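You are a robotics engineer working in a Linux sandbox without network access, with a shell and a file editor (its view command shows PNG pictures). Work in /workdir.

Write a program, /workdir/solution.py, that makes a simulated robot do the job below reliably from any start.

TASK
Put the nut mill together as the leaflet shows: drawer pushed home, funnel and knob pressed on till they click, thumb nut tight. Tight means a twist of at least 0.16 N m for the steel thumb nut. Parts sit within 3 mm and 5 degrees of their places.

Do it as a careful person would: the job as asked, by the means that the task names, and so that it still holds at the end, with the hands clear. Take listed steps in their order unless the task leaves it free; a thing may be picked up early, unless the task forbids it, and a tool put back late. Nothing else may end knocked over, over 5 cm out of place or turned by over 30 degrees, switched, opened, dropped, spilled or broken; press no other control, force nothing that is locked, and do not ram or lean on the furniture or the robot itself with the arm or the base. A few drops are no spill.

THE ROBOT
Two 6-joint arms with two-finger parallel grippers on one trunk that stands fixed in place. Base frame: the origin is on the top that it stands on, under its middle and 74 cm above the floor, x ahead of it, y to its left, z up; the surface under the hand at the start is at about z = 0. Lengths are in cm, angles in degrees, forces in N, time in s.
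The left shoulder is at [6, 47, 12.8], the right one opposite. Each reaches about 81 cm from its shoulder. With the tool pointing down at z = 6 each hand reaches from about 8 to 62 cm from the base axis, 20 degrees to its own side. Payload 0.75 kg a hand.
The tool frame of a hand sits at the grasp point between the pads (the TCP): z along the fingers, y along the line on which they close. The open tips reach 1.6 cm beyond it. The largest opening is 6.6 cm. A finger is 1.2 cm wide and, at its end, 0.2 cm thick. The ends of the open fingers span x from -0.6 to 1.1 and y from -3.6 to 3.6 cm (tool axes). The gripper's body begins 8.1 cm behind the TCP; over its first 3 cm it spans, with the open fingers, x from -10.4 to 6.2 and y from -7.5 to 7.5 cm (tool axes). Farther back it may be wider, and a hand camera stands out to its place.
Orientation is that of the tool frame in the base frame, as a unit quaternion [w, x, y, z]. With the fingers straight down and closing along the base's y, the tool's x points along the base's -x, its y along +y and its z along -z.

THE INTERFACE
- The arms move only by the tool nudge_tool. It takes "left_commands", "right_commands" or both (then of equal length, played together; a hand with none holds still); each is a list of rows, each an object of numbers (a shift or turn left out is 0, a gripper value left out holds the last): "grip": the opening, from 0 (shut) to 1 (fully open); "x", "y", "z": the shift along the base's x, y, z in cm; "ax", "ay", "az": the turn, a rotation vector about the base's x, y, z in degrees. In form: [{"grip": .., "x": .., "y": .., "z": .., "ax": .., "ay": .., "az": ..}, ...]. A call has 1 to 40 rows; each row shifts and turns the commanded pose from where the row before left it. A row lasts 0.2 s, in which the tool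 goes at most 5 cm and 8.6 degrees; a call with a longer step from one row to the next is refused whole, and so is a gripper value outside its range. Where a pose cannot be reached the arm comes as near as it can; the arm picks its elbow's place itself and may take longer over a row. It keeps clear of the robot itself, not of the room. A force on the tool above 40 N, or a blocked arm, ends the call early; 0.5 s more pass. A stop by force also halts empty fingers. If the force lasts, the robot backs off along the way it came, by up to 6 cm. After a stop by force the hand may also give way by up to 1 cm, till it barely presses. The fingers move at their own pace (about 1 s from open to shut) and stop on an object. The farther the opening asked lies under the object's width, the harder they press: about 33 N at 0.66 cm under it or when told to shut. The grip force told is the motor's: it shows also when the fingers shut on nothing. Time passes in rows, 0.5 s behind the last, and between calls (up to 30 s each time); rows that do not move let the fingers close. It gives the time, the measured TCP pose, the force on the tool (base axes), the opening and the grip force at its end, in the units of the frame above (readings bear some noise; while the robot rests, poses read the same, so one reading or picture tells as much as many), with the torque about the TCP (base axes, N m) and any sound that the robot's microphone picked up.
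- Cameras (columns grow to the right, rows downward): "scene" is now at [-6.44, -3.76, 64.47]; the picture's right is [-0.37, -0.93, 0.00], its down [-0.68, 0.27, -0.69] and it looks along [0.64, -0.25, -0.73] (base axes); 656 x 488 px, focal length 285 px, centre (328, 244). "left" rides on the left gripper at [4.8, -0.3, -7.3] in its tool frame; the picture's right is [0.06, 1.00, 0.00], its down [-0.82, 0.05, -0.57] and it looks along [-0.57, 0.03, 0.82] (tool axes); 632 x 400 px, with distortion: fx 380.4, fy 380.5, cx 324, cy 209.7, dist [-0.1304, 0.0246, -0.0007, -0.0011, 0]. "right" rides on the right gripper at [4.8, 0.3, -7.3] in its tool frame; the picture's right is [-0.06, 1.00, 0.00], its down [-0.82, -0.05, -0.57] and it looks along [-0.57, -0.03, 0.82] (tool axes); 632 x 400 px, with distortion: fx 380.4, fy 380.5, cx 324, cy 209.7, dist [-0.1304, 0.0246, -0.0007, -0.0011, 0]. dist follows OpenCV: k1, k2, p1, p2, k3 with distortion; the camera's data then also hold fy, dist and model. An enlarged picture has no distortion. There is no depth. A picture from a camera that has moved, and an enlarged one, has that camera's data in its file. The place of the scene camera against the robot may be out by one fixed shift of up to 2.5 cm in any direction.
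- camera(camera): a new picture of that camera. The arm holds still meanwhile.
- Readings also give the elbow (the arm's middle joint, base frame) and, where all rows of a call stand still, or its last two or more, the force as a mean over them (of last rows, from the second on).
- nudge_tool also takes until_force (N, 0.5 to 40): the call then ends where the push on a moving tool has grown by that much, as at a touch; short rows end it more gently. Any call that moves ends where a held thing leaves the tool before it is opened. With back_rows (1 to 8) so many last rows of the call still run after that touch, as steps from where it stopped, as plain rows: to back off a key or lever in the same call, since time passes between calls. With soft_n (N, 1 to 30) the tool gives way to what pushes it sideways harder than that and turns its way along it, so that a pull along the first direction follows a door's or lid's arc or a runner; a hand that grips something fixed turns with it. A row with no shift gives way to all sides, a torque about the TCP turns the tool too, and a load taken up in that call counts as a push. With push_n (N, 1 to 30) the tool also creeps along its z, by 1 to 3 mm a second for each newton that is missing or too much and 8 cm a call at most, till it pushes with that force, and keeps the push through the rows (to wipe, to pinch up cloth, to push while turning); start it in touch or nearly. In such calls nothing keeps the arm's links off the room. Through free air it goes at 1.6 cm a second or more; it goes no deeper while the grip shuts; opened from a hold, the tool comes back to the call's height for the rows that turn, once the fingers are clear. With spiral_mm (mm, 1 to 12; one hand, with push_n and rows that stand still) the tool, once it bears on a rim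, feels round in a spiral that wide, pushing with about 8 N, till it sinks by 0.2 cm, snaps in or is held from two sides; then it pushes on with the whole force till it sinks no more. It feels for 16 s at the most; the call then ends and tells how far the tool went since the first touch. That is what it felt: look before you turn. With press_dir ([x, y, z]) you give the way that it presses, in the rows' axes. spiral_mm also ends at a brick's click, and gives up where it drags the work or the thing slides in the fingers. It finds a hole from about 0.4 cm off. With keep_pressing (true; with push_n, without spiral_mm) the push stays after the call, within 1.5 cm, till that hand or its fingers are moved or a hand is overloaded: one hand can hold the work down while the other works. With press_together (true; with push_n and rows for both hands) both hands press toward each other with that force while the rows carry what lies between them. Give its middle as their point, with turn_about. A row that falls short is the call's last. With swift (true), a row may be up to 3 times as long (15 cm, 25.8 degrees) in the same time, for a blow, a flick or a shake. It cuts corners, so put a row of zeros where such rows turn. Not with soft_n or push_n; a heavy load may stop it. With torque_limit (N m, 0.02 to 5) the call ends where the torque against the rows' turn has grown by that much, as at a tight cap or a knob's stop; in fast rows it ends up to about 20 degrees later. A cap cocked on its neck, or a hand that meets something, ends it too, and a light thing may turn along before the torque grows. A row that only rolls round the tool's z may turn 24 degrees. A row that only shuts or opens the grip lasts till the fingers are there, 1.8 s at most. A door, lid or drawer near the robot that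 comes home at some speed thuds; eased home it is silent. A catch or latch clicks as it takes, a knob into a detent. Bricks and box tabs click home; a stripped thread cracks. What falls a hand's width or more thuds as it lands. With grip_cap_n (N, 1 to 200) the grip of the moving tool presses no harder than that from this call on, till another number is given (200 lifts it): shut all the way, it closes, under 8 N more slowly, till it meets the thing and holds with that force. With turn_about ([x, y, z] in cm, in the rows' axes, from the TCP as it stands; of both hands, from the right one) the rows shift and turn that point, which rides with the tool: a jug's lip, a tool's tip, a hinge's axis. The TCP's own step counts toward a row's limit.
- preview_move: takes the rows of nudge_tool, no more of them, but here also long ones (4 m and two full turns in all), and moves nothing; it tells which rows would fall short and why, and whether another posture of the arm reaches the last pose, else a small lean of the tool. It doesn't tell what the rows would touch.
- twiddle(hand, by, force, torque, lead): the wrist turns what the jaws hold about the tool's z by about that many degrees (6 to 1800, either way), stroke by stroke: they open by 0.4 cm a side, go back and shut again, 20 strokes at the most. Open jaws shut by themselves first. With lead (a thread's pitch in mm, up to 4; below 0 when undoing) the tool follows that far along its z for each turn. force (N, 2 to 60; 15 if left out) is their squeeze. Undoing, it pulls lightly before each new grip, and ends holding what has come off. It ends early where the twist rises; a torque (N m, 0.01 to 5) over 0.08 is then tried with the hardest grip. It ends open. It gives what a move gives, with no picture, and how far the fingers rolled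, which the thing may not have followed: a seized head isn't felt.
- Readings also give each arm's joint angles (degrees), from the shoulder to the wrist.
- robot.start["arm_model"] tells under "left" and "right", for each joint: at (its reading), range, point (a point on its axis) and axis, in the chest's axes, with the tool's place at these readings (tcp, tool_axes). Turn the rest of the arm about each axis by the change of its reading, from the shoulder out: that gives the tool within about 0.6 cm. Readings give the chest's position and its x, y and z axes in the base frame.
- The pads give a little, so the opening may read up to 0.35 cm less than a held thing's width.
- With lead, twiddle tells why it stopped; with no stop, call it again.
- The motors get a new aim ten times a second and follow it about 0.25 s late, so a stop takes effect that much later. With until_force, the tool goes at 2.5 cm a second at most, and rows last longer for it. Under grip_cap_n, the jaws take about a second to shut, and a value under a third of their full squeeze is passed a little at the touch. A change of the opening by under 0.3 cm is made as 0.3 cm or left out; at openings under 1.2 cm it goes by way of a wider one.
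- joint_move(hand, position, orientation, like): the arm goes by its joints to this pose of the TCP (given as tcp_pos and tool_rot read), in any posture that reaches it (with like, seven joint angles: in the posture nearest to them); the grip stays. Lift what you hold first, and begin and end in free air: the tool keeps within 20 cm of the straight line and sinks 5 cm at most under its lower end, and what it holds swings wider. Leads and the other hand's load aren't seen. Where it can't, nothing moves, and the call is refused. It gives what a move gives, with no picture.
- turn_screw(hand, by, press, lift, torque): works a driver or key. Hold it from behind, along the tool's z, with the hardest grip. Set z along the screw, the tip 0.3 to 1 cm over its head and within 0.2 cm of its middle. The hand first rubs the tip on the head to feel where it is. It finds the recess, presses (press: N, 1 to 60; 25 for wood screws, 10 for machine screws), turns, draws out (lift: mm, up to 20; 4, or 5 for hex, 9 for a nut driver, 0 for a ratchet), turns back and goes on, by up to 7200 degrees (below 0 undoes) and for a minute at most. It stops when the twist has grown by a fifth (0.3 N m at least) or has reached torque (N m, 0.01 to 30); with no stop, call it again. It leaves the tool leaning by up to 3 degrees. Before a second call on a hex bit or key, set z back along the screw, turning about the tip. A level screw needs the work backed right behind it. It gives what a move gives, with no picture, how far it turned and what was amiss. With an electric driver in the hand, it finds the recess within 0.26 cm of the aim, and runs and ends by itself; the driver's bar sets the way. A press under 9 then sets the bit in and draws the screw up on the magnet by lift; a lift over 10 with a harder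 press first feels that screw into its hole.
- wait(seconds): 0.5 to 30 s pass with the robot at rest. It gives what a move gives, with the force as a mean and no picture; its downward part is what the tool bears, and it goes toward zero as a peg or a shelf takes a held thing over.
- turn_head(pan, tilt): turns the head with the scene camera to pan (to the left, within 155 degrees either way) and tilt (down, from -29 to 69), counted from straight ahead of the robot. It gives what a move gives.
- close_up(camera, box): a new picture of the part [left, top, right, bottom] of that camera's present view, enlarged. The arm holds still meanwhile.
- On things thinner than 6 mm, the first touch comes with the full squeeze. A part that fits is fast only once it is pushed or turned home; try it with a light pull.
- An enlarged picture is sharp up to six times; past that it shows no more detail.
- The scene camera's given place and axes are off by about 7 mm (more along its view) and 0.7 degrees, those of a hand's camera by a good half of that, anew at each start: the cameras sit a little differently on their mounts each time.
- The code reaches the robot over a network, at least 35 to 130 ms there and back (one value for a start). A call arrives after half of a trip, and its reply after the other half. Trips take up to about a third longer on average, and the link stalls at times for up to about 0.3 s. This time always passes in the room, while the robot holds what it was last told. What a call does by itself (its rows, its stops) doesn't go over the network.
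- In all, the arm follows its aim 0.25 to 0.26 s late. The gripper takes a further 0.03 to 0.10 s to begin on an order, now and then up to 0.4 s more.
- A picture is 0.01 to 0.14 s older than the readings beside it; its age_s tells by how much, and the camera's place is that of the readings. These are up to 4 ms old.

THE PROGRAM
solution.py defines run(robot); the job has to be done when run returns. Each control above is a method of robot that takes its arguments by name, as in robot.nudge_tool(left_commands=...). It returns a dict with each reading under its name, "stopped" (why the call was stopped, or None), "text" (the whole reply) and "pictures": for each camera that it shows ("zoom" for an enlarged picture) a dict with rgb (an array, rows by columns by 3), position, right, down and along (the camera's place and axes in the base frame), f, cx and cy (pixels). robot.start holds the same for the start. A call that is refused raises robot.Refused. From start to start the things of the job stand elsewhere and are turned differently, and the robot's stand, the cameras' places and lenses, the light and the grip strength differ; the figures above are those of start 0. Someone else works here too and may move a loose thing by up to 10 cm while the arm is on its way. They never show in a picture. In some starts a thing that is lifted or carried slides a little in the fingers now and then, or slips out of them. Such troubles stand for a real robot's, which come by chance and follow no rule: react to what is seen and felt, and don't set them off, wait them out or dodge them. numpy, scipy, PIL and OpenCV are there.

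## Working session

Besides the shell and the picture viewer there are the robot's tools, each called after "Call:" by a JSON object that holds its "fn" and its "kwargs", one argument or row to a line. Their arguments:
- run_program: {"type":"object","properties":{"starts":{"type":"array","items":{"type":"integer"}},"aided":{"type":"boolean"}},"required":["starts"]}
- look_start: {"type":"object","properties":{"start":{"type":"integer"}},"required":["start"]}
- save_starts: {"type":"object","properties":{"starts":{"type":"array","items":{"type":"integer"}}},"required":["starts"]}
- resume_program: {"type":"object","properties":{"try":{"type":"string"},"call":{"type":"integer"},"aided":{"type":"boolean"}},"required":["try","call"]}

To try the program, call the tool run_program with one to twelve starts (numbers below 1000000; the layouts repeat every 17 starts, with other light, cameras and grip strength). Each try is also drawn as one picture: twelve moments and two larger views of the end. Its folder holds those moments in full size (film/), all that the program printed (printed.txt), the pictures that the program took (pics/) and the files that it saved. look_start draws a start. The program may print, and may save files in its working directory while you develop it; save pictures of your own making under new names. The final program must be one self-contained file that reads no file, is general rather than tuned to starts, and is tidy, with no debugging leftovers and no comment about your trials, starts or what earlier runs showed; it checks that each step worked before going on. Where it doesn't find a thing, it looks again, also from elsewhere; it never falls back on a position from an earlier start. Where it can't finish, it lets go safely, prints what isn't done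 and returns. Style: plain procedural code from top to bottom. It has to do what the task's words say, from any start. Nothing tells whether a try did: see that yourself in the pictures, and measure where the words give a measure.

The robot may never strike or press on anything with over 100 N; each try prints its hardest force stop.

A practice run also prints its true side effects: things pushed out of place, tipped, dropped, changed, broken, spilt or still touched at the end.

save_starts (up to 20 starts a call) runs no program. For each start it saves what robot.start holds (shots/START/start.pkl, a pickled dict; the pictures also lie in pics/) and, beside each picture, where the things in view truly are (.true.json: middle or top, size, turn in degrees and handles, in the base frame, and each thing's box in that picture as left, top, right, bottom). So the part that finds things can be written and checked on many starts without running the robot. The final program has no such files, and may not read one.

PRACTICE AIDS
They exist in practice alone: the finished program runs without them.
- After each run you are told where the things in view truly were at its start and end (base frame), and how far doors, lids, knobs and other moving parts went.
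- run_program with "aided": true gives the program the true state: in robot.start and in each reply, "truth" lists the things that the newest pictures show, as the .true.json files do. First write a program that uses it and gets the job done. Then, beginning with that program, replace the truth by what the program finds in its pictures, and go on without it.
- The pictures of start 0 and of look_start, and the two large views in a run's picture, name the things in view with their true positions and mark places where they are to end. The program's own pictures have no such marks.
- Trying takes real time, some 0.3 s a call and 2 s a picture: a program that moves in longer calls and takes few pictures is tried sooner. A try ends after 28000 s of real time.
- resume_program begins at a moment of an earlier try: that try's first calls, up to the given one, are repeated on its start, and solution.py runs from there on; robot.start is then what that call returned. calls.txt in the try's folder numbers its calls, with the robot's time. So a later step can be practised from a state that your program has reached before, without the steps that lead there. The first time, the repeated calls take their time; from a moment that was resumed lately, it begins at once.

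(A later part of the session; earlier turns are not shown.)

```bash
cd /workdir && cat src/d_* src/e_*
```

```text
# ---------------------------------------------------------------- the mill and its parts
# The mill's frame lies on the table under the shaft, with x toward the mill's back.

SHAFT_TOP = 18.5
SHAFT = [lathe([(0, 7.47), (0.4, 7.47), (0.4, 18.28), (0.29, SHAFT_TOP), (0, SHAFT_TOP)], step=0.06)]
COLLAR = [lathe([(3.295, 7.47), (3.295, 9.43), (2.91, 9.43), (2.91, 7.47)], step=0.1, slot=0.7, crease=0.3)]
MILL = [block((-14.8, 6.98), (-7.5, 7.5), (0, 1.36), rounding=0.27),
        block((-5.81, 5.81), (-6.01, 6.01), (6.02, 7.47), rounding=0.18,
              pocket=((-2, 2), (-2, 2), (6.3, 7.47)), inner=0),
        block((-5.45, 5.49), (4.64, 5.59), (1.36, 6.02), rounding=0.1),
        block((-5.45, 5.49), (-5.59, -4.64), (1.36, 6.02), rounding=0.1),
        block((4.7, 5.49), (-4.64, 4.64), (1.36, 6.02), outline=0)] + COLLAR + SHAFT
MILL_POINTS = surface_points(MILL)
LEDGES = np.array([[(-10.2, 0, 1.36), (4.8, 7.5, 0)], [(0, 0, 7.47), (5.8, 6.0, 0)]])  # middle and half size

SHAPES = {
    'drawer': [block((-0.73, 0), (-5.4, 5.4), (0, 4.5), step=0.15, rounding=0.15, crease=0.3),
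               block((0, 10.11), (-4.48, 4.48), (0, 4.32), step=0.15, rounding=0.1, crease=0.3,
                     pocket=((0.575, 9.6), (-3.97, 3.97), (0.5, 4.32))),
               lathe([(0, 0.73), (0.52, 0.73), (0.52, 1.85), (0.97, 1.85), (0.97, 2.74), (0.87, 2.84), (0, 2.84)],
                     step=0.08, place=shift(z=2.5) @ turn(y=-90))],
    'bush': [lathe([(0.457, 0), (0.755, 0), (0.805, 0.05), (0.805, 0.95), (0.755, 1), (0.457, 1)], step=0.04)],
    'ring': [lathe([(1.89, 0), (2.82, 0), (2.82, 3), (2.44, 3)], step=0.08),
             block((2.7, 3.26), (-0.42, 0.42), (0.38, 2.01), step=0.08, crease=1),
             block((-3.26, -2.7), (-0.42, 0.42), (0.38, 2.01), step=0.08, crease=1)],
    'cone': [lathe([(0, 0), (1.73, 0), (1.11, 2.83), (1.11, 7.24), (0, 7.24)], step=0.08, sides=0.5),
             block((-0.69, 0.69), (-0.69, 0.69), (7.24, 8.66), step=0.06, rounding=0.06, crease=0.5),
             circle(0.47, 8.66), circle(0.47, 0)],
    'funnel': [lathe([(3.5, 0), (3.82, 0), (3.82, 3.4), (5.82, 6.43), (5.55, 6.43), (3.45, 3.35),
                      (2.37, 3.35), (2.37, 3.1), (3.5, 3.1)], step=0.12)],
    'crank': [block((-1.48, 1.48), (-1.48, 1.48), (0, 1.39), step=0.08, rounding=0.06, crease=0.5,
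                    pocket=((-0.77, 0.77), (-0.77, 0.77), (0, 1.39))),
              block((1.48, 9.6), (-0.88, 0.88), (0, 0.99), step=0.1, rounding=0.08, crease=0.3),
              lathe([(0, 0.99), (0.38, 0.99), (0.38, 2.09), (0.28, 2.24), (0, 2.24)], step=0.05, place=shift(8.53))],
    'washer': [lathe([(0.453, 0), (1.25, 0), (1.3, 0.05), (1.3, 0.75), (1.25, 0.8), (0.453, 0.8)], step=0.04)],
    'nut': [lathe([(0.433, 0), (1, 0), (1, 0.5), (1.475, 0.5), (1.475, 1.6), (0.433, 1.6)], step=0.04)],
    'knob': [lathe([(0, 0), (0.88, 0), (0.88, 0.85), (1.25, 1.5), (1.35, 2.13), (1.25, 2.73), (0.85, 3.1), (0, 3.1)],
                   step=0.05, crease=0)]}
POINTS = {name: surface_points(shape) for name, shape in SHAPES.items()}

# Per part, in the leaflet's order: its place on the mill and the turn after which it looks the same
# (0 if it is round). Then three heights above its place: where it clears the shaft or pin, where
# it enters its close fit, and below which it is surely in that fit.
PIN = shift(8.53, 0, 0.99)
DROOP = shift(1.1) @ turn(y=4) @ shift(-1.1)
SEATS = {'drawer': shift(-5.53, 0, 1.36), 'bush': shift(z=6.7), 'ring': standing(0, 0, 90, 7.47),
         'cone': shift(z=7.7), 'funnel': shift(z=7.47), 'crank': standing(0, 0, -90, 14.94),
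         'washer': shift(z=16.36), 'nut': shift(z=17.2), 'knob': standing(0, 0, -90, 14.94) @ DROOP @ PIN}
PERIOD = {'drawer': 360, 'bush': 0, 'ring': 180, 'cone': 90, 'funnel': 0, 'crank': 360,
          'washer': 0, 'nut': 0, 'knob': 0}
ENTRY = {name: SHAFT_TOP - seat[2, 3] for name, seat in SEATS.items()} | {'drawer': 0.0, 'knob': 1.25}
GATE = ENTRY | {'ring': 1.96, 'funnel': 1.96, 'crank': 1.42}
ENTERED = {'bush': 10.5, 'ring': 0.6, 'cone': 8.0, 'funnel': 0.9, 'crank': 0.6, 'washer': 1.3, 'nut': 1.05, 'knob': 0.6}

# The leans at which a part lies still once it has tipped over, and one from which it falls back on its base.
TIPPED = {'bush': (90,), 'ring': (90, 180), 'cone': (95,), 'funnel': (72.7,), 'washer': (90,), 'nut': (90, 180),
          'knob': (76,)}
SELF_RIGHTING = {'bush': 25, 'ring': 15, 'washer': 30, 'nut': 20, 'knob': 6}


def is_tipped(pose):
    return lean(pose) > 40


def period(name, pose):
    """The turn about the vertical after which a part in this pose looks the same (0 if it is round)."""
    return PERIOD[name] if abs(pose[2, 2]) > 0.75 else 360


def underside(name, pose):
    return moved(pose, SHAPES[name][0].rows[:, :3])[:, 2].min()


def resting(name, angle=0.0):
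    """The pose of a part that leans so on the table, with its middle over the origin."""
    attitude = turn(x=angle) @ turn(z=45 * (angle > 0))
    cloud = moved(attitude, POINTS[name])
    return shift(*-(cloud.min(0) + cloud.max(0))[:2] / 2, -underside(name, attitude)) @ attitude


# ---------------------------------------------------------------- the gripper and its grasps

FULL_OPENING = 6.6
TIP = 1.45
PAD_MIDDLE = 0.28
PADS = shift(PAD_MIDDLE, 0, TIP - 0.5)
MARGINS = (0.6, 0.15, -0.3)


def finger_edges(width):
    """The straight outlines that the fingers show to their own camera."""
    lines = [((0.59, 0, 1.37), (-0.06, 0, 1.37), 12), ((-0.16, 0.005, 1.24), (-2.06, 0.537, -3.95), 60),
             ((0.9, 0.205, 1.27), (1.45, 1.484, -1.55), 50)]
    return [wire((np.linspace(a, b, count) + [0, width / 2, 0]) * [1, side, 1])
            for a, b, count in lines for side in (-1, 1)]


def finger_screens(width):
    """What the fingers hide from their own camera."""
    near, outer, far = (0.78, -0.03, 1.48), (0.98, 0.2, 1.48), (-0.3, -0.03, 1.48)
    notch, bump, root = (2.2, 0.42, -4.35), (2.8, 0.48, -4.95), (2.6, 0.5, -6.8)
    heel, flank, beside = (-3.0, 0.7, -6.8), (2.1, 2.9, -4.35), (2.8, 5, -4.95)
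    corners = [(near, far, heel), (near, heel, notch), (notch, heel, root), (notch, root, bump),
               (near, outer, flank), (near, flank, notch), (bump, beside, root), (beside, (2.6, 5, -6.8), root)]
    return [screen(*(np.add(each, [0, width / 2, 0]) * [1, side, 1])) for each in corners for side in (-1, 1)]


def hand_hulls(width, margin):
    """Tapered boxes that enclose the hand, its body with a margin: x0, x1, y0, y1, z at the back and at the front."""
    half = width / 2
    body = [[(-3.2, 3.2, -7.6, 7.6, -13), (-3.2, 3.2, -7.6, 7.6, -8.1)],
            [(-10.5, -3, -2, 2, -14.5), (-10.5, -3, -2, 2, -8.1)],
            [(2, 9.4, -2.6, 2.6, -15), (2, 7.2, -2.2, 2.2, -6.2)],
            [(-3.9, 3.9, -3.9, 3.9, -24), (-3.9, 3.9, -3.9, 3.9, -12)]]
    hulls = list(body + margin * np.array([-1, 1, -1, 1, 0]))
    for (back, front) in [((-1.8, 1.6, 0.45, 2.3, -3.2), (-0.25, 0.9, 0, 0.2, 1.55)),
                          ((-2.8, 3.0, 0.6, 4.1, -8.1), (-1.8, 2.6, 0.45, 2.4, -3.2))]:
        hulls.append([(x0, x1, half + y0, half + y1, z) for x0, x1, y0, y1, z in (back, front)])
        hulls.append([(x0, x1, -half - y1, -half - y0, z) for x0, x1, y0, y1, z in (back, front)])
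    return np.array(hulls, float)


def pinch(point, width, depth, yaw, tilt=0.0, roll=0.0, cant=0.0, spare=1.6, pad=PAD_MIDDLE, cost=0.0, approach=2.0):
    """A grasp: the tool's pose in the part's frame, with the tips `depth` past the point.

    The fingers come on canted against the faces that they take, and these square up as they close.
    """
    pose, closed = (turn(z=yaw) @ shift(*point) @ turn(x=angle) @ turn(y=180 + tilt) @ shift(-pad, 0, depth - TIP)
                    for angle in (roll + cant, roll))
    return SimpleNamespace(pose=pose, closed=closed, width=width, opening=min(width + spare, FULL_OPENING),
                           cost=cost + abs(tilt) / 15 + abs(cant) / 5, approach=approach + depth - 0.5)


def flipped(grasp):
    """The same hold with the hand turned half way round."""
    half_turn = shift(PAD_MIDDLE) @ turn(z=180) @ shift(-PAD_MIDDLE)
    return SimpleNamespace(**{**vars(grasp), 'pose': grasp.pose @ half_turn, 'closed': grasp.closed @ half_turn})


# Where the round parts are taken across: the height, their width there and how far the tips go past it.
WAISTS = {'bush': (0.6, 1.61, 0.35), 'ring': (2.5, 5.64, 0.35), 'cone': (6.0, 2.22, 0.8), 'washer': (0.55, 2.6, 0.33),
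          'nut': (1.0, 2.94, 0.7), 'knob': (2.13, 2.7, 0.6)}


def grasps(name, fitting):
    """The holds in which a part can be fitted, or the wider choice for just carrying it."""
    round_about = range(0, 360, 15)
    tilts = (0,) if fitting else (0, -15, 15, -30, 30, -45, 45)
    if name == 'drawer':
        holds = [pinch((side, -0.08, 3.4), 1.3, 1.0, -90, tilt) for side in (-2.3, 2.3) for tilt in tilts]
        if not fitting:
            holds += [pinch((5, side, 3.4), 0.5, 1.0, 0, tilt, cost=1) for side in (-4.22, 4.22) for tilt in tilts]
            holds += [pinch((0, 9.85, 3.4), 0.5, 1.0, -90, tilt, cost=2) for tilt in tilts]
        return holds + [flipped(hold) for hold in holds]
    if name == 'funnel':
        holds = [pinch((0, 5.15, 5.62), 0.25, 0.9, yaw, tilt, roll=-34) for yaw in round_about for tilt in tilts]
        return holds + [flipped(hold) for hold in holds]
    if name == 'crank':
        holds = [pinch((0, 0, 0.8), 2.96, 0.55 - abs(tilt) / 150, 0, tilt) for tilt in tilts]
        if not fitting:
            holds += [pinch((along, 0, 0.65), 1.76, 0.4 - abs(tilt) / 150 - abs(cant) / 75, 0, tilt, cant=cant,
                            spare=1.1, cost=abs(along - 3.4) / 3)
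                      for along in (3.4, 6.2) for tilt in tilts[:5] for cant in (0, -8, 8, -16, 16)]
        return holds + [flipped(hold) for hold in holds]
    height, width, depth = WAISTS[name]
    if name == 'cone':
        return [pinch((0, 0, height), width, depth, yaw, tilt, approach=4.0)
                for yaw in round_about for tilt in {*tilts, -15, 15}]
    pad = 0.0 if fitting and name == 'nut' else PAD_MIDDLE
    return [pinch((0, 0, height), width, depth - abs(tilt) / 150, yaw, tilt, pad=pad)
            for yaw in round_about for tilt in tilts]


def carrying_grasps(name, pose):
    """The holds for moving a part; one that has tipped over is taken by its sides and aslant, to be swung up."""
    if not is_tipped(pose) or name not in WAISTS:
        return grasps(name, False)
    height, width, depth = WAISTS[name]
    height *= 0.6 if lean(pose) > 135 else 0.8 if name in ('ring', 'cone') else 1.0
    holds = [pinch((0, 0, height), width, depth, yaw, tilt, cost=abs(lean(pose) - abs(tilt) - 33) / 8 - abs(tilt) / 15)
             for yaw in range(0, 360, 15) for tilt in range(-170, 180, 10)]
    return [hold for hold in holds if abs((pose @ hold.pose)[2, 1]) < 0.14 and (pose @ hold.pose)[2, 2] < -0.6]


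# ---------------------------------------------------------------- the arms
# Angles are waist, shoulder, elbow, forearm roll, wrist pitch and wrist roll. The motors' readings
# are off by arm.offsets, which is measured on the mill; all poses here are the true ones.

UPPER_ARM, ELBOW_OFFSET, FOREARM, HAND = 30.0, 5.955, 30.0, 19.97
JOINT_LOW = np.array([-120, -98, 31, -100, 15, -166])
JOINT_HIGH = np.array([120, 66, 172, 100, 121, 166])
JOINT_PLAY = np.array([0.14, 0.4, 0.18, 0.1, 0.12, 0.1])
REST = np.array([0.0, -18, 88, 0, 108, 0])
HAND_LIMIT, ELBOW_LIMIT = 59.8, 52.0
WELL_BENT = 42.0  # an elbow that is nearly straight may snap through and lock
ROBOT = [lathe([(0, 0), (6.5, 0), (6.5, 1), (4, 3), (0, 3)], step=1.5),
         lathe([(0, 0), (2.5, 0), (2.5, 40), (0, 40)], step=1.5, place=turn(y=-13))] + [
    solid for y in (-47, 47) for solid in (
        lathe([(0, 0), (10.8, 0), (10.8, 2), (0, 2)], step=1.5, place=shift(6, y)),
        lathe([(0, 2), (7.5, 2), (7.5, 9), (5.5, 15), (0, 15)], step=1.5, place=shift(6, y)),
        block((-15, 0), (y - 6, y + 6), (0, 7), step=1.5))]
ROBOT_POINTS = surface_points(ROBOT, 1.5)


class Trouble(Exception):
    """A step did not go as it should."""


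class Surprise(Trouble):
    """A closer look calls for a new plan; nothing has been touched."""


def pose_of(reply, hand):
    w, x, y, z = reply[hand + '_tool_rot']
    return frame(reply[hand + '_tcp_pos'], Rotation.from_quat([x, y, z, w]).as_matrix())


def make_arm(job, hand):
    start = job.robot.start
    lens = make_view(start['pictures'][hand])
    mount = inverse(pose_of(start, hand)) @ lens.pose
    return SimpleNamespace(job=job, hand=hand, lens=lens, base=np.eye(4),
                           shoulder=np.array([6, 47 if hand == 'left' else -47, 12.82]),
                           offsets=np.zeros(6), lead=np.zeros(6), given_mount=mount, mount=mount,
                           sightings=[], finger_fit=None, held=None, grip=None, grasp=None, taken_from=None,
                           fitting=False, failed=[])


def other_arm(arm):
    return arm.job.left if arm is arm.job.right else arm.job.right


def links(arm, angles):
    """The frames of the forearm (at the elbow) and of the tool, by the motors' reckoning."""
    waist, shoulder, elbow, twist, pitch, roll = angles
    forearm = shift(*arm.shoulder) @ turn(z=waist) @ turn(y=shoulder) @ shift(ELBOW_OFFSET, 0, UPPER_ARM) @ turn(y=elbow)
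    return forearm, forearm @ shift(z=FOREARM) @ turn(z=twist) @ turn(y=pitch) @ turn(z=roll) @ shift(z=HAND)


def link_angles(arm, pose, slack=0.01):
    """The joint angles for a tool pose; toward one that is too far the arm is stretched but for some slack."""
    x, y, z = pose[:3, 3] - HAND * pose[:3, 2] - arm.shoulder
    out, upper = np.hypot(x, y), np.hypot(UPPER_ARM, ELBOW_OFFSET)
    span = np.clip(np.hypot(out, z), 2.0, upper + FOREARM - slack)
    rise = np.arctan2(out, z) - np.arccos((upper ** 2 + span ** 2 - FOREARM ** 2) / (2 * upper * span))
    bend = np.pi - np.arccos((upper ** 2 + FOREARM ** 2 - span ** 2) / (2 * upper * FOREARM))
    waist, crook = np.degrees(np.arctan2(y, x)), np.arctan2(ELBOW_OFFSET, UPPER_ARM)
    wrist = (turn(z=waist) @ turn(y=np.degrees(rise + bend)))[:3, :3].T @ pose[:3, :3]
    return np.r_[waist, np.degrees([rise - crook, bend + crook, np.arctan2(wrist[1, 2], wrist[0, 2]),
                                    np.arccos(np.clip(wrist[2, 2], -1, 1)), np.arctan2(wrist[2, 1], -wrist[2, 0])])]


def angles_for(arm, pose):
    return link_angles(arm, inverse(arm.base) @ pose, 0.75) - arm.offsets


def pose_at(arm, angles):
    return arm.base @ links(arm, angles + arm.offsets)[1]


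def angles_now(arm):
    return link_angles(arm, pose_of(arm.job.reply, arm.hand))


def tool(arm):
    return pose_at(arm, angles_now(arm))


def opening(arm):
    return arm.job.reply[arm.hand + '_gripper_width']


def overreach(arm, angles):
    """How far a joint is beyond its range, or the elbow too far out to the side."""
    return max(0.0, *(JOINT_LOW - angles), *(angles - JOINT_HIGH), abs(links(arm, angles)[0][1, 3]) - ELBOW_LIMIT)


def borne(angles):
    """The aims at which the soft joints bear the arm's weight at these angles."""
    upper, fore, hand = np.sin(np.radians([angles[1] + 11, angles[1:3].sum(), angles[[1, 2, 4]].sum()]))
    return angles - [0, 1.23 * upper + 0.34 * fore, 0.58 * fore + 0.09 * hand, 0, 0.15 * hand, 0]


def play_rows(arm, path, may_stop=False, **options):
    """Move on from where the arm is through these joint angles, one row each.

    A joint only follows once its aim leads it by its play, so the aim jumps where a joint turns round.
    """
    lead, last = arm.lead, angles_now(arm)
    aims = [borne(last) + lead]
    for angles in path:
        moving = np.abs(angles - last) > 0.04
        lead, last = np.where(moving, np.sign(angles - last) * JOINT_PLAY, lead), np.where(moving, angles, last)
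        aims.append(borne(angles) + lead)
    poses = [links(arm, angles)[1] for angles in aims + aims[-1:]]
    rows = [dict(zip(('x', 'y', 'z', 'ax', 'ay', 'az'),
                     map(float, np.r_[new[:3, 3] - old[:3, 3], numbers(new @ inverse(old))[3:]])))
            for old, new in zip(poses, poses[1:])]
    for first in range(0, len(rows), 40):
        call(arm.job, 'nudge_tool', **{arm.hand + '_commands': rows[first:first + 40]}, **options)
        if arm.job.reply['stopped']:
            arm.lead = np.zeros(6)
            if 'left the tool' in arm.job.reply['stopped']:
                arm.held = None
            elif may_stop:
                return False
            raise Trouble(f"the {arm.hand} arm was stopped: {arm.job.reply['stopped']}")
    arm.lead = np.clip(lead + path[-1] - angles_now(arm), -JOINT_PLAY, JOINT_PLAY)
    return True


def call(job, control, **arguments):
    """Use a control and keep its readings, and whether it was heard to click."""
    try:
        reply = getattr(job.robot, control)(**arguments)
    except job.robot.Refused as refusal:
        raise Trouble(f'{control} was refused: {refusal}') from None
    job.reply = {**job.reply, **reply}
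    heard = ' '.join(line for line in reply['text'].splitlines() if line.startswith('heard'))
    job.clicks += 'click' in heard or 'snap' in heard
    return reply


def set_opening(arm, width, **options):
    call(arm.job, 'nudge_tool', **{arm.hand + '_commands': [{'grip': float(np.clip(width / FULL_OPENING, 0, 1))}]},
         **options)


def between(start, goal, share):
    """The pose part of the way along the straight line."""
    rotation = turn(*share * numbers(goal @ inverse(start))[3:])[:3, :3] @ start[:3, :3]
    return frame(start[:3, 3] + share * (goal[:3, 3] - start[:3, 3]), rotation)


def glide(arm, goal, step=1.5, **options):
    """Go along the straight line to a pose, `step` a row."""
    start = tool(arm)
    count = 1 + int(max(np.linalg.norm(goal[:3, 3] - start[:3, 3]) / step,
                        np.linalg.norm(numbers(goal @ inverse(start))[3:]) / 5))
    path = [angles_for(arm, between(start, goal, (i + 1) / count)) for i in range(count)]
    return play_rows(arm, path, **options)


def settle(arm, goal, point=(0, 0, TIP), aside=0.05, height=0.2, tries=16):
    """Work against the joints' friction till this point of the tool is where the goal has it."""
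    aim = moved(tool(arm), point)
    for left in range(tries, -1, -1):
        now, angles = tool(arm), angles_now(arm)
        miss = moved(goal, point) - moved(now, point)
        sideways, turned = np.hypot(*miss[:2]), np.linalg.norm(numbers(goal @ inverse(now))[3:])
        if abs(miss[2]) < height and turned < 1.0 and sideways < max(aside, 0.2):
            if sideways < aside:
                return True
            wrist = moved(now, (0, 0, -HAND))
            lever = moved(now, point) - wrist
            swing = turn(*np.degrees(np.cross(lever, miss * [1, 1, 0]) / dot(lever, lever)))
            step = angles_for(arm, shift(*wrist) @ swing @ shift(*-wrist) @ now) - angles
        else:
            step = angles_for(arm, goal) - angles
        if not left or np.linalg.norm(aim - moved(now, point)) > 1.3:
            break
        angles += np.clip(step, -2, 2)
        aim += moved(pose_at(arm, angles), point) - moved(now, point)
        play_rows(arm, [angles])
    return False


def force(arm):
    return np.array(arm.job.reply[arm.hand + '_wrist_force'])


def advance(arm, goal, way, step, loose=0.0, ease=0.6):
    """Step along `way` to a pose, within `loose` of the line; False where something holds the tool back.

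    The joints are soft, so how far the tool falls behind is a measure of its push: some 15 N a centimetre.
    Of that push the share `ease` is taken off again at a stop.
    """
    behind = 0.0
    for _ in range(80):
        now = tool(arm)
        left = (goal - now)[:3, 3] @ way
        if left < 0.08:
            return True
        on_line, stride = shift(*-left * way) @ goal, min(step, left + 0.05)
        share = max(0.0, 1 - loose / (pose_gap(now, on_line) + 1e-6))
        glide(arm, shift(*stride * way) @ between(now, on_line, share), 0.5)
        behind = max(0.0, behind + stride - (tool(arm) - now)[:3, 3] @ way)
        push = -force(arm) @ way
        if behind + 0.05 * push > 0.85 and (push > 8 or behind > 1.4):
            break
    glide(arm, shift(*-ease * behind * way) @ tool(arm))
    return False


# ---------------------------------------------------------------- keeping clear of things

FOREARM_HULL = np.array([[(-3.5, 3.5, -4, 4, 0), (-3.5, 3.5, -4, 4, FOREARM)]], float)


def obstacles(job, without=None):
    clouds = [moved(pose, POINTS[name])
              for name, pose in job.place.items() if name != without]
    return np.vstack(clouds + [moved(job.mill, MILL_POINTS), job.clutter])


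def hull_distance(hulls, points):
    """The least distance from the points to the hulls; below zero if one lies inside."""
    if not len(points):
        return np.inf
    back, front = hulls[:, :1], hulls[:, 1:]
    share = np.clip((points[:, 2] - back[..., 4]) / (front[..., 4] - back[..., 4]), 0, 1)
    x0, x1, y0, y1 = np.moveaxis(back[..., :4] + share[..., None] * (front - back)[..., :4], -1, 0)
    x, y, z = points.T
    gaps = np.stack([np.maximum(x0 - x, x - x1), np.maximum(y0 - y, y - y1),
                     np.maximum(back[..., 4] - z, z - front[..., 4])])
    return np.min(np.linalg.norm(np.maximum(gaps, 0), axis=0) + np.minimum(gaps.max(0), 0))


def loaded_hulls(arm):
    """The hand's hulls as it is now, with boxes round the pieces of what it holds."""
    hulls = list(hand_hulls(opening(arm), arm.job.margin))
    if arm.held is not None:
        cloud = moved(arm.grip, POINTS[arm.held])
        cells = np.floor((cloud - cloud.min(0)) / 4) @ [1, 10, 100]
        for piece in (cloud[cells == cell] for cell in np.unique(cells)):
            (x0, y0, z0), (x1, y1, z1) = piece.min(0) - 0.1, piece.max(0) + 0.1
            hulls.append([(x0, x1, y0, y1, z0), (x0, x1, y0, y1, z1)])
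    return np.array(hulls)


def clearance(arm, angles, hulls, points, low=False, leeway=0.0):
    """How far hand and forearm keep from the points, the room's sides and, unless working low, the table."""
    if overreach(arm, angles) > leeway:
        return -np.inf
    forearm, pose = (arm.base @ each for each in links(arm, angles + arm.offsets))
    corners = moved(pose, hulls[..., [[0, 2, 4], [0, 3, 4], [1, 2, 4], [1, 3, 4]]].reshape(-1, 3))
    if low and corners[:, 2].min() < -0.05:
        return -np.inf
    local = moved(inverse(pose), points)
    near = (np.abs(local[:, :2]).max(1) < 16) & (local[:, 2] < hulls[..., 4].max() + 4)
    high = points[:, 2] > min(forearm[2, 3], pose[2, 3] - HAND * pose[2, 2]) - 8
    return min(4.0, 4.0 if low else corners[:, 2].min(), HAND_LIMIT - np.abs(corners[:, 1]).max(),
               hull_distance(hulls, local[near]), hull_distance(FOREARM_HULL, moved(inverse(forearm), points[high])))


def raised(arm, angles, height):
    """Joint angles that take the tool up to this height, as nearly as the arm can."""
    pose = pose_at(arm, angles)
    pose = shift(z=max(0.0, height - pose[2, 3])) @ pose
    inward = unit((arm.shoulder - pose[:3, 3]) * [1, 1, 0])
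    for _ in range(30):
        higher = angles_for(arm, pose)
        if higher[2] < WELL_BENT:
            pose = shift(*inward) @ pose
        elif abs(links(arm, higher)[0][1, 3]) > ELBOW_LIMIT - 0.3:
            pose = shift(*-inward) @ pose
        else:
            break
    higher[5] = angles[5] + wrap(higher[5] - angles[5])
    return np.clip(higher, JOINT_LOW, JOINT_HIGH)


def joint_line(arm, start, goal, step=3.0, swing=6.2):
    """Rows from one set of joint angles to another, slow at both ends."""
    poses = [links(arm, each)[1] for each in np.linspace(start, goal, 9)]
    pace = max(max(np.linalg.norm(b[:3, 3] - a[:3, 3]) / step, np.linalg.norm(numbers(inverse(a) @ b)[3:]) / swing)
               for a, b in zip(poses, poses[1:]))
    steps = np.r_[0.4, np.ones(int(8 * pace)), 0.6, 0.25]
    return list(start + np.outer(np.cumsum(steps) / steps.sum(), goal - start))


def path_is_clear(arm, path, hulls, points, margin):
    """Whether the rows keep a margin from things, or near their ends as much as those do."""
    ends = [angles_now(arm), path[-1]]
    leeway = overreach(arm, ends[0]) + 0.3
    rooms = [max(clearance(arm, end, hulls, points, leeway=leeway), -1.0) - 0.3 for end in ends]
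    for angles in path:
        away = [pose_gap(pose_at(arm, end), pose_at(arm, angles)) for end in ends]
        need = min(margin, *(room + 0.2 * max(0.0, gone - 4) for room, gone in zip(rooms, away)))
        if away[0] > 2 and clearance(arm, angles, hulls, points, leeway=leeway) < need:
            return False
    return True


def clear_path(arm, goal):
    """A clear path to these joint angles, direct if it can be, else over the top of things; or None."""
    start, hulls, points = angles_now(arm), loaded_hulls(arm), obstacles(arm.job)
    routes = [[]]
    for height in (12, 18, 24, 29, 34):
        up, down = raised(arm, start, height), raised(arm, goal, height)
        routes += [[up], [down], [up, down]]
    routes += [[up, np.r_[up[0], REST[1:]], np.r_[down[0], REST[1:]], down]]
    for margin, step in ((3.0, 3.0), (1.2, 1.5), (0.2, 1.0)):
        for route in routes:
            stops = [start, *route, goal]
            path = [row for a, b in zip(stops, stops[1:]) if np.abs(b - a).max() > 0.01
                    for row in joint_line(arm, a, b, step)] + [goal]
            if path_is_clear(arm, path, hulls, points, margin):
                return path
    return None


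def plan_path(arm, goal):
    path = clear_path(arm, goal)
    if path is None:
        raise Trouble(f'the {arm.hand} arm has no clear way')
    return path


def travel(arm, goal, **options):
    """Go by a clear path to a pose."""
    play_rows(arm, plan_path(arm, angles_for(arm, goal)), **options)


def stand_back(arm):
    """Take the arm to its own side, out of the scene camera's sight."""
    hulls, points = loaded_hulls(arm), obstacles(arm.job)
    inward = -np.sign(arm.shoulder[1])
    rests = [REST + (inward * waist, 0, 0, 0, 0, roll) for waist in (0, 12) for roll in (0, 90, -90)]
    rest = max(rests, key=lambda angles: clearance(arm, angles, hulls, points))
    if np.abs(angles_now(arm) - rest)[:5].max() > 3:
        play_rows(arm, plan_path(arm, rest))
```

```bash
cd /workdir && cat src/f_* 
```

```text
# ---------------------------------------------------------------- looking

def box_around(view, points, most):
    """The part of a camera's view that shows these points, enlarged `most` times at most."""
    spots = pixels(view, points)
    low, high = np.clip([spots.min(0), spots.max(0)], 0, view.size)
    half = view.size / 2 / np.clip(np.min(view.size / (high - low + 1)), 1, most)
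    middle = np.clip((low + high) / 2, half, view.size - half)
    return [int(value) for value in np.r_[middle - half, middle + half]]


def photograph(job, camera, box=None):
    if box is None:
        return make_view(call(job, 'camera', camera=camera)['pictures'][camera])
    return make_view(call(job, 'close_up', camera=camera, box=box)['pictures']['zoom'])


def padded(points, margin):
    return np.vstack([points + margin * way for way in np.r_[np.eye(3), -np.eye(3)]])


def things_in_sight(job, without=None):
    return [(MILL, job.mill)] + [(SHAPES[name], pose) for name, pose in job.place.items() if name != without]


def arm_blockers(arm):
    """Boxes round an arm and what it holds, for telling what they hide from the scene camera."""
    angles = angles_now(arm) + arm.offsets
    forearm, pose = (arm.base @ each for each in links(arm, angles))
    upper = arm.base @ shift(*arm.shoulder) @ turn(z=angles[0]) @ turn(y=angles[1])
    hand = [block(*((hull[:, i].min(), hull[:, i + 1].max()) for i in (0, 2)), hull[:, 4], step=1.0)
            for hull in loaded_hulls(arm)]
    return [(hand, pose), ([block((-4, 4), (-5, 5), (-4, FOREARM + 3), step=2.0)], forearm),
            ([block((-4, 9), (-5.5, 5.5), (-4, UPPER_ARM + 3), step=2.0)], upper)]


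def scene_view(job, points=None, most=5.5):
    """A picture from the scene camera, enlarged on the points if there are any."""
    view = photograph(job, 'scene', None if points is None else box_around(job.overview, points, most))
    view.pose = job.scene_fix @ view.pose
    view.blockers = [(ROBOT, np.eye(4))] + arm_blockers(job.left) + arm_blockers(job.right)
    return view


def lens_at(arm, pose):
    """The hand camera's view, without a picture, for this pose of the tool."""
    lens = arm.lens
    return SimpleNamespace(pose=pose @ arm.mount, size=lens.size, focal=lens.focal, centre=lens.centre, dist=lens.dist)


def hand_view(arm, points=None, most=3.0):
    """A picture from a hand's camera, enlarged on the points if there are any."""
    view = photograph(arm.job, arm.hand, None if points is None else box_around(lens_at(arm, tool(arm)), points, most))
    view.angles, view.tool = angles_now(arm), tool(arm)
    view.pose = view.tool @ arm.mount
    fingers = finger_screens(opening(arm))
    view.blockers = [(fingers, view.tool)]
    for piece in fingers:
        rim = np.vstack([np.linspace(a, b, 12) for a, b in zip(piece.corners, np.roll(piece.corners, -1, 0))])
        cv2.fillPoly(view.free, [pixels(view, moved(view.tool, rim)).astype(np.int32)], 0.0)
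    view.free = cv2.erode(view.free, np.ones((9, 9)))
    return view


def ground_spot(view, spots, height):
    """Where the sight lines through these pixels meet a level plane."""
    flat = (np.asarray(spots, float).reshape(-1, 2) - view.centre) / view.focal
    if view.dist is not None:
        flat = cv2.undistortPoints(flat[:, None], np.eye(3), np.asarray(view.dist, float))[:, 0]
    rays = np.c_[flat, np.ones(len(flat))] @ view.pose[:3, :3].T
    return view.pose[:3, 3] + rays * (height - view.pose[2, 3]) / np.minimum(rays[:, 2:], -0.05)


def viewpoints(arm, target, distances, tilts, leans, margin):
    """The clear joint angles from which the hand's camera looks at a point, leaning away from the shoulder."""
    hulls, points, found = loaded_hulls(arm), obstacles(arm.job), []
    across = unit(np.cross(target - arm.shoulder, (0, 0, 1)))
    for distance, tilt, outward, yaw in itertools.product(distances, tilts, leans, range(0, 360, 20)):
        spot = moved(arm.mount, distance * unit(np.array([0, -0.15, 1])))
        pose = shift(*target) @ turn(*outward * across) @ turn(z=yaw) @ turn(y=180 + tilt) @ shift(*-spot)
        angles = angles_for(arm, pose)
        if angles[2] > WELL_BENT and clearance(arm, angles, hulls, points) >= margin:
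            found.append(angles)
    return found


# ---------------------------------------------------------------- the mill, and calibration on it

def upright(pose, z=0.0):
    return standing(*pose[:2, 3], heading(pose), z)


def mill_view(job):
    return scene_view(job, padded(moved(job.mill, MILL_POINTS), 0.5))


def mill_shape(job):
    return MILL + placed(SHAPES['funnel'], SEATS['funnel']) * ('funnel' in job.fitted)


def sight_mill(view, shape, guess, yaws, radius):
    """The best fit of the mill to a view whose direction may be out by `radius` pixels."""
    fits = []
    for _, pose, (right, down) in slide_search(view, shape, [guess @ turn(z=yaw) for yaw in yaws], radius, 3, keep=5):
        swing = view.pose @ turn(*np.degrees([-down / view.focal[1], right / view.focal[0], 0])) @ inverse(view.pose)
        fits.append(fit_shape([view], shape, swing @ pose, [2, 2, 2, 5, 5, 5], reaches=(12, 12, 8, 5, 3, 3)))
        if fits[-1].support > 0.85:
            break
    return best_fit(fits)


def spot_mill(job):
    """The red mill's pose as the scene camera sees it, or None."""
    job.overview = view = scene_view(job)
    red, green, blue = np.moveaxis(view.soft, 2, 0)
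    mask = (red > 1.9 * green + 4) & (green < 1.4 * blue + 6)
    _, _, stats, middles = cv2.connectedComponentsWithStats(mask.astype(np.uint8))
    for blob in 1 + np.argsort(-stats[1:, cv2.CC_STAT_AREA])[:3]:
        guess = standing(*ground_spot(view, middles[blob], 7.0)[0, :2])
        close = scene_view(job, padded(moved(guess, MILL_POINTS), 5))
        fit = sight_mill(close, mill_shape(job), guess, range(-180, 180, 6), 70)
        if fit.support > 0.6:
            return fit.pose
    return None


def find_mill(job):
    """Turn the head till it sees the mill, and take the mill to stand level on the table."""
    job.scene_fix = np.eye(4)
    for pan, tilt in ((-12, 60), (-35, 55), (15, 55)):
        call(job, 'turn_head', pan=pan, tilt=tilt)
        seen = spot_mill(job)
        if seen is not None:
            job.mill = upright(seen)
            return align_scene_camera(job)
    raise Trouble('the mill is not to be seen')


def refind_mill(job):
    """Make sure of the mill's pose, which may have been moved."""
    if not follow_mill(job, mill_view(job), 7.0):
        seen = spot_mill(job)
        if seen is None:
            raise Trouble('the mill is not to be seen')
        move_mill(job, upright(seen))


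def follow_mill(job, view, height):
    """Measure the mill anew, as seen at this height of its shaft; False if it is not where it was."""
    blockers = view.blockers
    view.blockers = blockers + things_in_sight(job)[1:]
    fit = best_fit(fit_shape([view], mill_shape(job), job.mill, [0.5, 0.5, 0.05, 0.1, 0.1, 1.5], reaches,
                             about=job.mill @ shift(z=height)) for reaches in ((5, 3, 3), (20, 12, 8, 5, 3, 3)))
    view.blockers = blockers
    if fit.support > 0.55 and fit.count > 200:
        move_mill(job, upright(fit.pose @ shift(z=height)))
    return fit.support > 0.45 or fit.count < 100


def move_mill(job, pose):
    for name in job.fitted:
        job.place[name] = pose @ inverse(job.mill) @ job.place[name]
    job.mill = pose


def align_scene_camera(job):
    """Correct the scene camera's pose so that it sees the mill where the hand does."""
    view = scene_view(job, padded(moved(job.mill, MILL_POINTS), 4))
    first = sight_mill(view, MILL, job.mill, (-3, 0, 3), 90).pose
    fit = fit_shape([view], MILL, job.mill, [2, 2, 2, 0.7, 0.7, 0.7], (5, 3, 3), about=view.pose, first=first)
    if fit.support < 0.6:
        raise Trouble('the scene camera does not show the mill where the hand sees it')
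    job.scene_fix = job.mill @ inverse(fit.pose) @ job.scene_fix
    job.overview = scene_view(job)


def whitener(fit, shift_floor, turn_floor):
    """The matrix that scales a pose error by how well the fit knows each of its directions."""
    spread = np.linalg.inv(fit.know) + np.diag(np.repeat([shift_floor, turn_floor], 3) ** 2)
    return np.linalg.cholesky(np.linalg.inv(spread)).T


def sight_fingers(arm):
    """Measure where the camera sits on the hand by the outline of the fingers."""
    set_opening(arm, 4.6)
    view = photograph(arm.job, arm.hand)
    view.pose, shape = arm.given_mount, finger_edges(opening(arm))
    set_opening(arm, FULL_OPENING)
    fits = [fit_shape([view], shape, np.eye(4), [0.5] * 3 + [0.6] * 3, (20, 14, 8, 5, 3, 3), about=view.pose,
                      first=shift(x, y)) for x in (-0.4, 0, 0.4) for y in (-0.4, 0, 0.4)]
    fit = best_fit(fits)
    if fit.support > 0.7:
        arm.finger_fit = inverse(fit.pose) @ view.pose, whitener(fit, 0.02, 0.1)


def calibrate(arm):
    """Solve for the joints' offsets and the camera's mount that explain all sightings of the mill."""
    job = arm.job
    base_doubt, mill_doubt = ([0.3, 0.3, 0.3], [3.0] * 3) if arm is job.right else ([2.0, 0.3, 0.3], [1e-3] * 3)
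    doubt = np.r_[base_doubt, np.repeat([0.15, 0.5, 0.5, 1.0, 2.5], 3), mill_doubt]

    def residuals(x):
        base, mount, mill = motion(x[:6]), arm.given_mount @ motion(x[6:12]), arm.first_mill @ standing(*x[18:])
        errors = [weight @ numbers(inverse(base @ links(arm, angles + x[12:18])[1] @ mount @ seen) @ mill)
                  for angles, seen, weight in arm.sightings]
        if arm.finger_fit is not None:
            errors.append(arm.finger_fit[1] @ numbers(inverse(mount) @ arm.finger_fit[0]))
        return np.concatenate(errors + [x / doubt])

    arm.unknowns = x = least_squares(residuals, arm.unknowns, loss='soft_l1', f_scale=2, x_scale=doubt, max_nfev=15).x
    arm.base, arm.mount, arm.offsets = motion(x[:6]), arm.given_mount @ motion(x[6:12]), x[12:18]
    job.mill = arm.first_mill @ standing(*x[18:])


def calibrate_arm(arm, count):
    """Look at the mill from several well spread postures, and calibrate the arm on that."""
    job = arm.job
    arm.first_mill, arm.unknowns, arm.sightings = job.mill, np.zeros(21), []
    leans = (0,) if arm is job.right else (0, 15, 30)
    choices = [angles for angles in viewpoints(arm, moved(job.mill, (-2, 0, 8)), (22, 29, 36), (-25, 0, 25), leans, 3.9)
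               if pose_at(arm, angles)[2, 3] > 23]
    visited = [angles_now(arm)]
    for _ in range(2 * count):
        if len(arm.sightings) >= count or not choices:
            break
        apart = [min(np.linalg.norm((angles - old) * [2, 2, 2, 2, 2, 1]) for old in visited) for angles in choices]
        visited.append(choices.pop(int(np.argmax(apart) if arm.sightings else np.argmin(apart))))
        path = clear_path(arm, visited[-1])
        if path is None:
            continue
        play_rows(arm, path)
        if arm.finger_fit is None:
            sight_fingers(arm)
        view = hand_view(arm)
        fit = sight_mill(view, MILL, job.mill, (-6, -3, 0, 3, 6), 90 if len(arm.sightings) < 2 else 40)
        if fit.support > 0.7:
            arm.sightings.append((view.angles, inverse(view.pose) @ fit.pose, whitener(fit, 0.03, 0.1)))
            calibrate(arm)
    if len(arm.sightings) < count - 2:
        raise Trouble(f'the {arm.hand} hand could not make out the mill')
```

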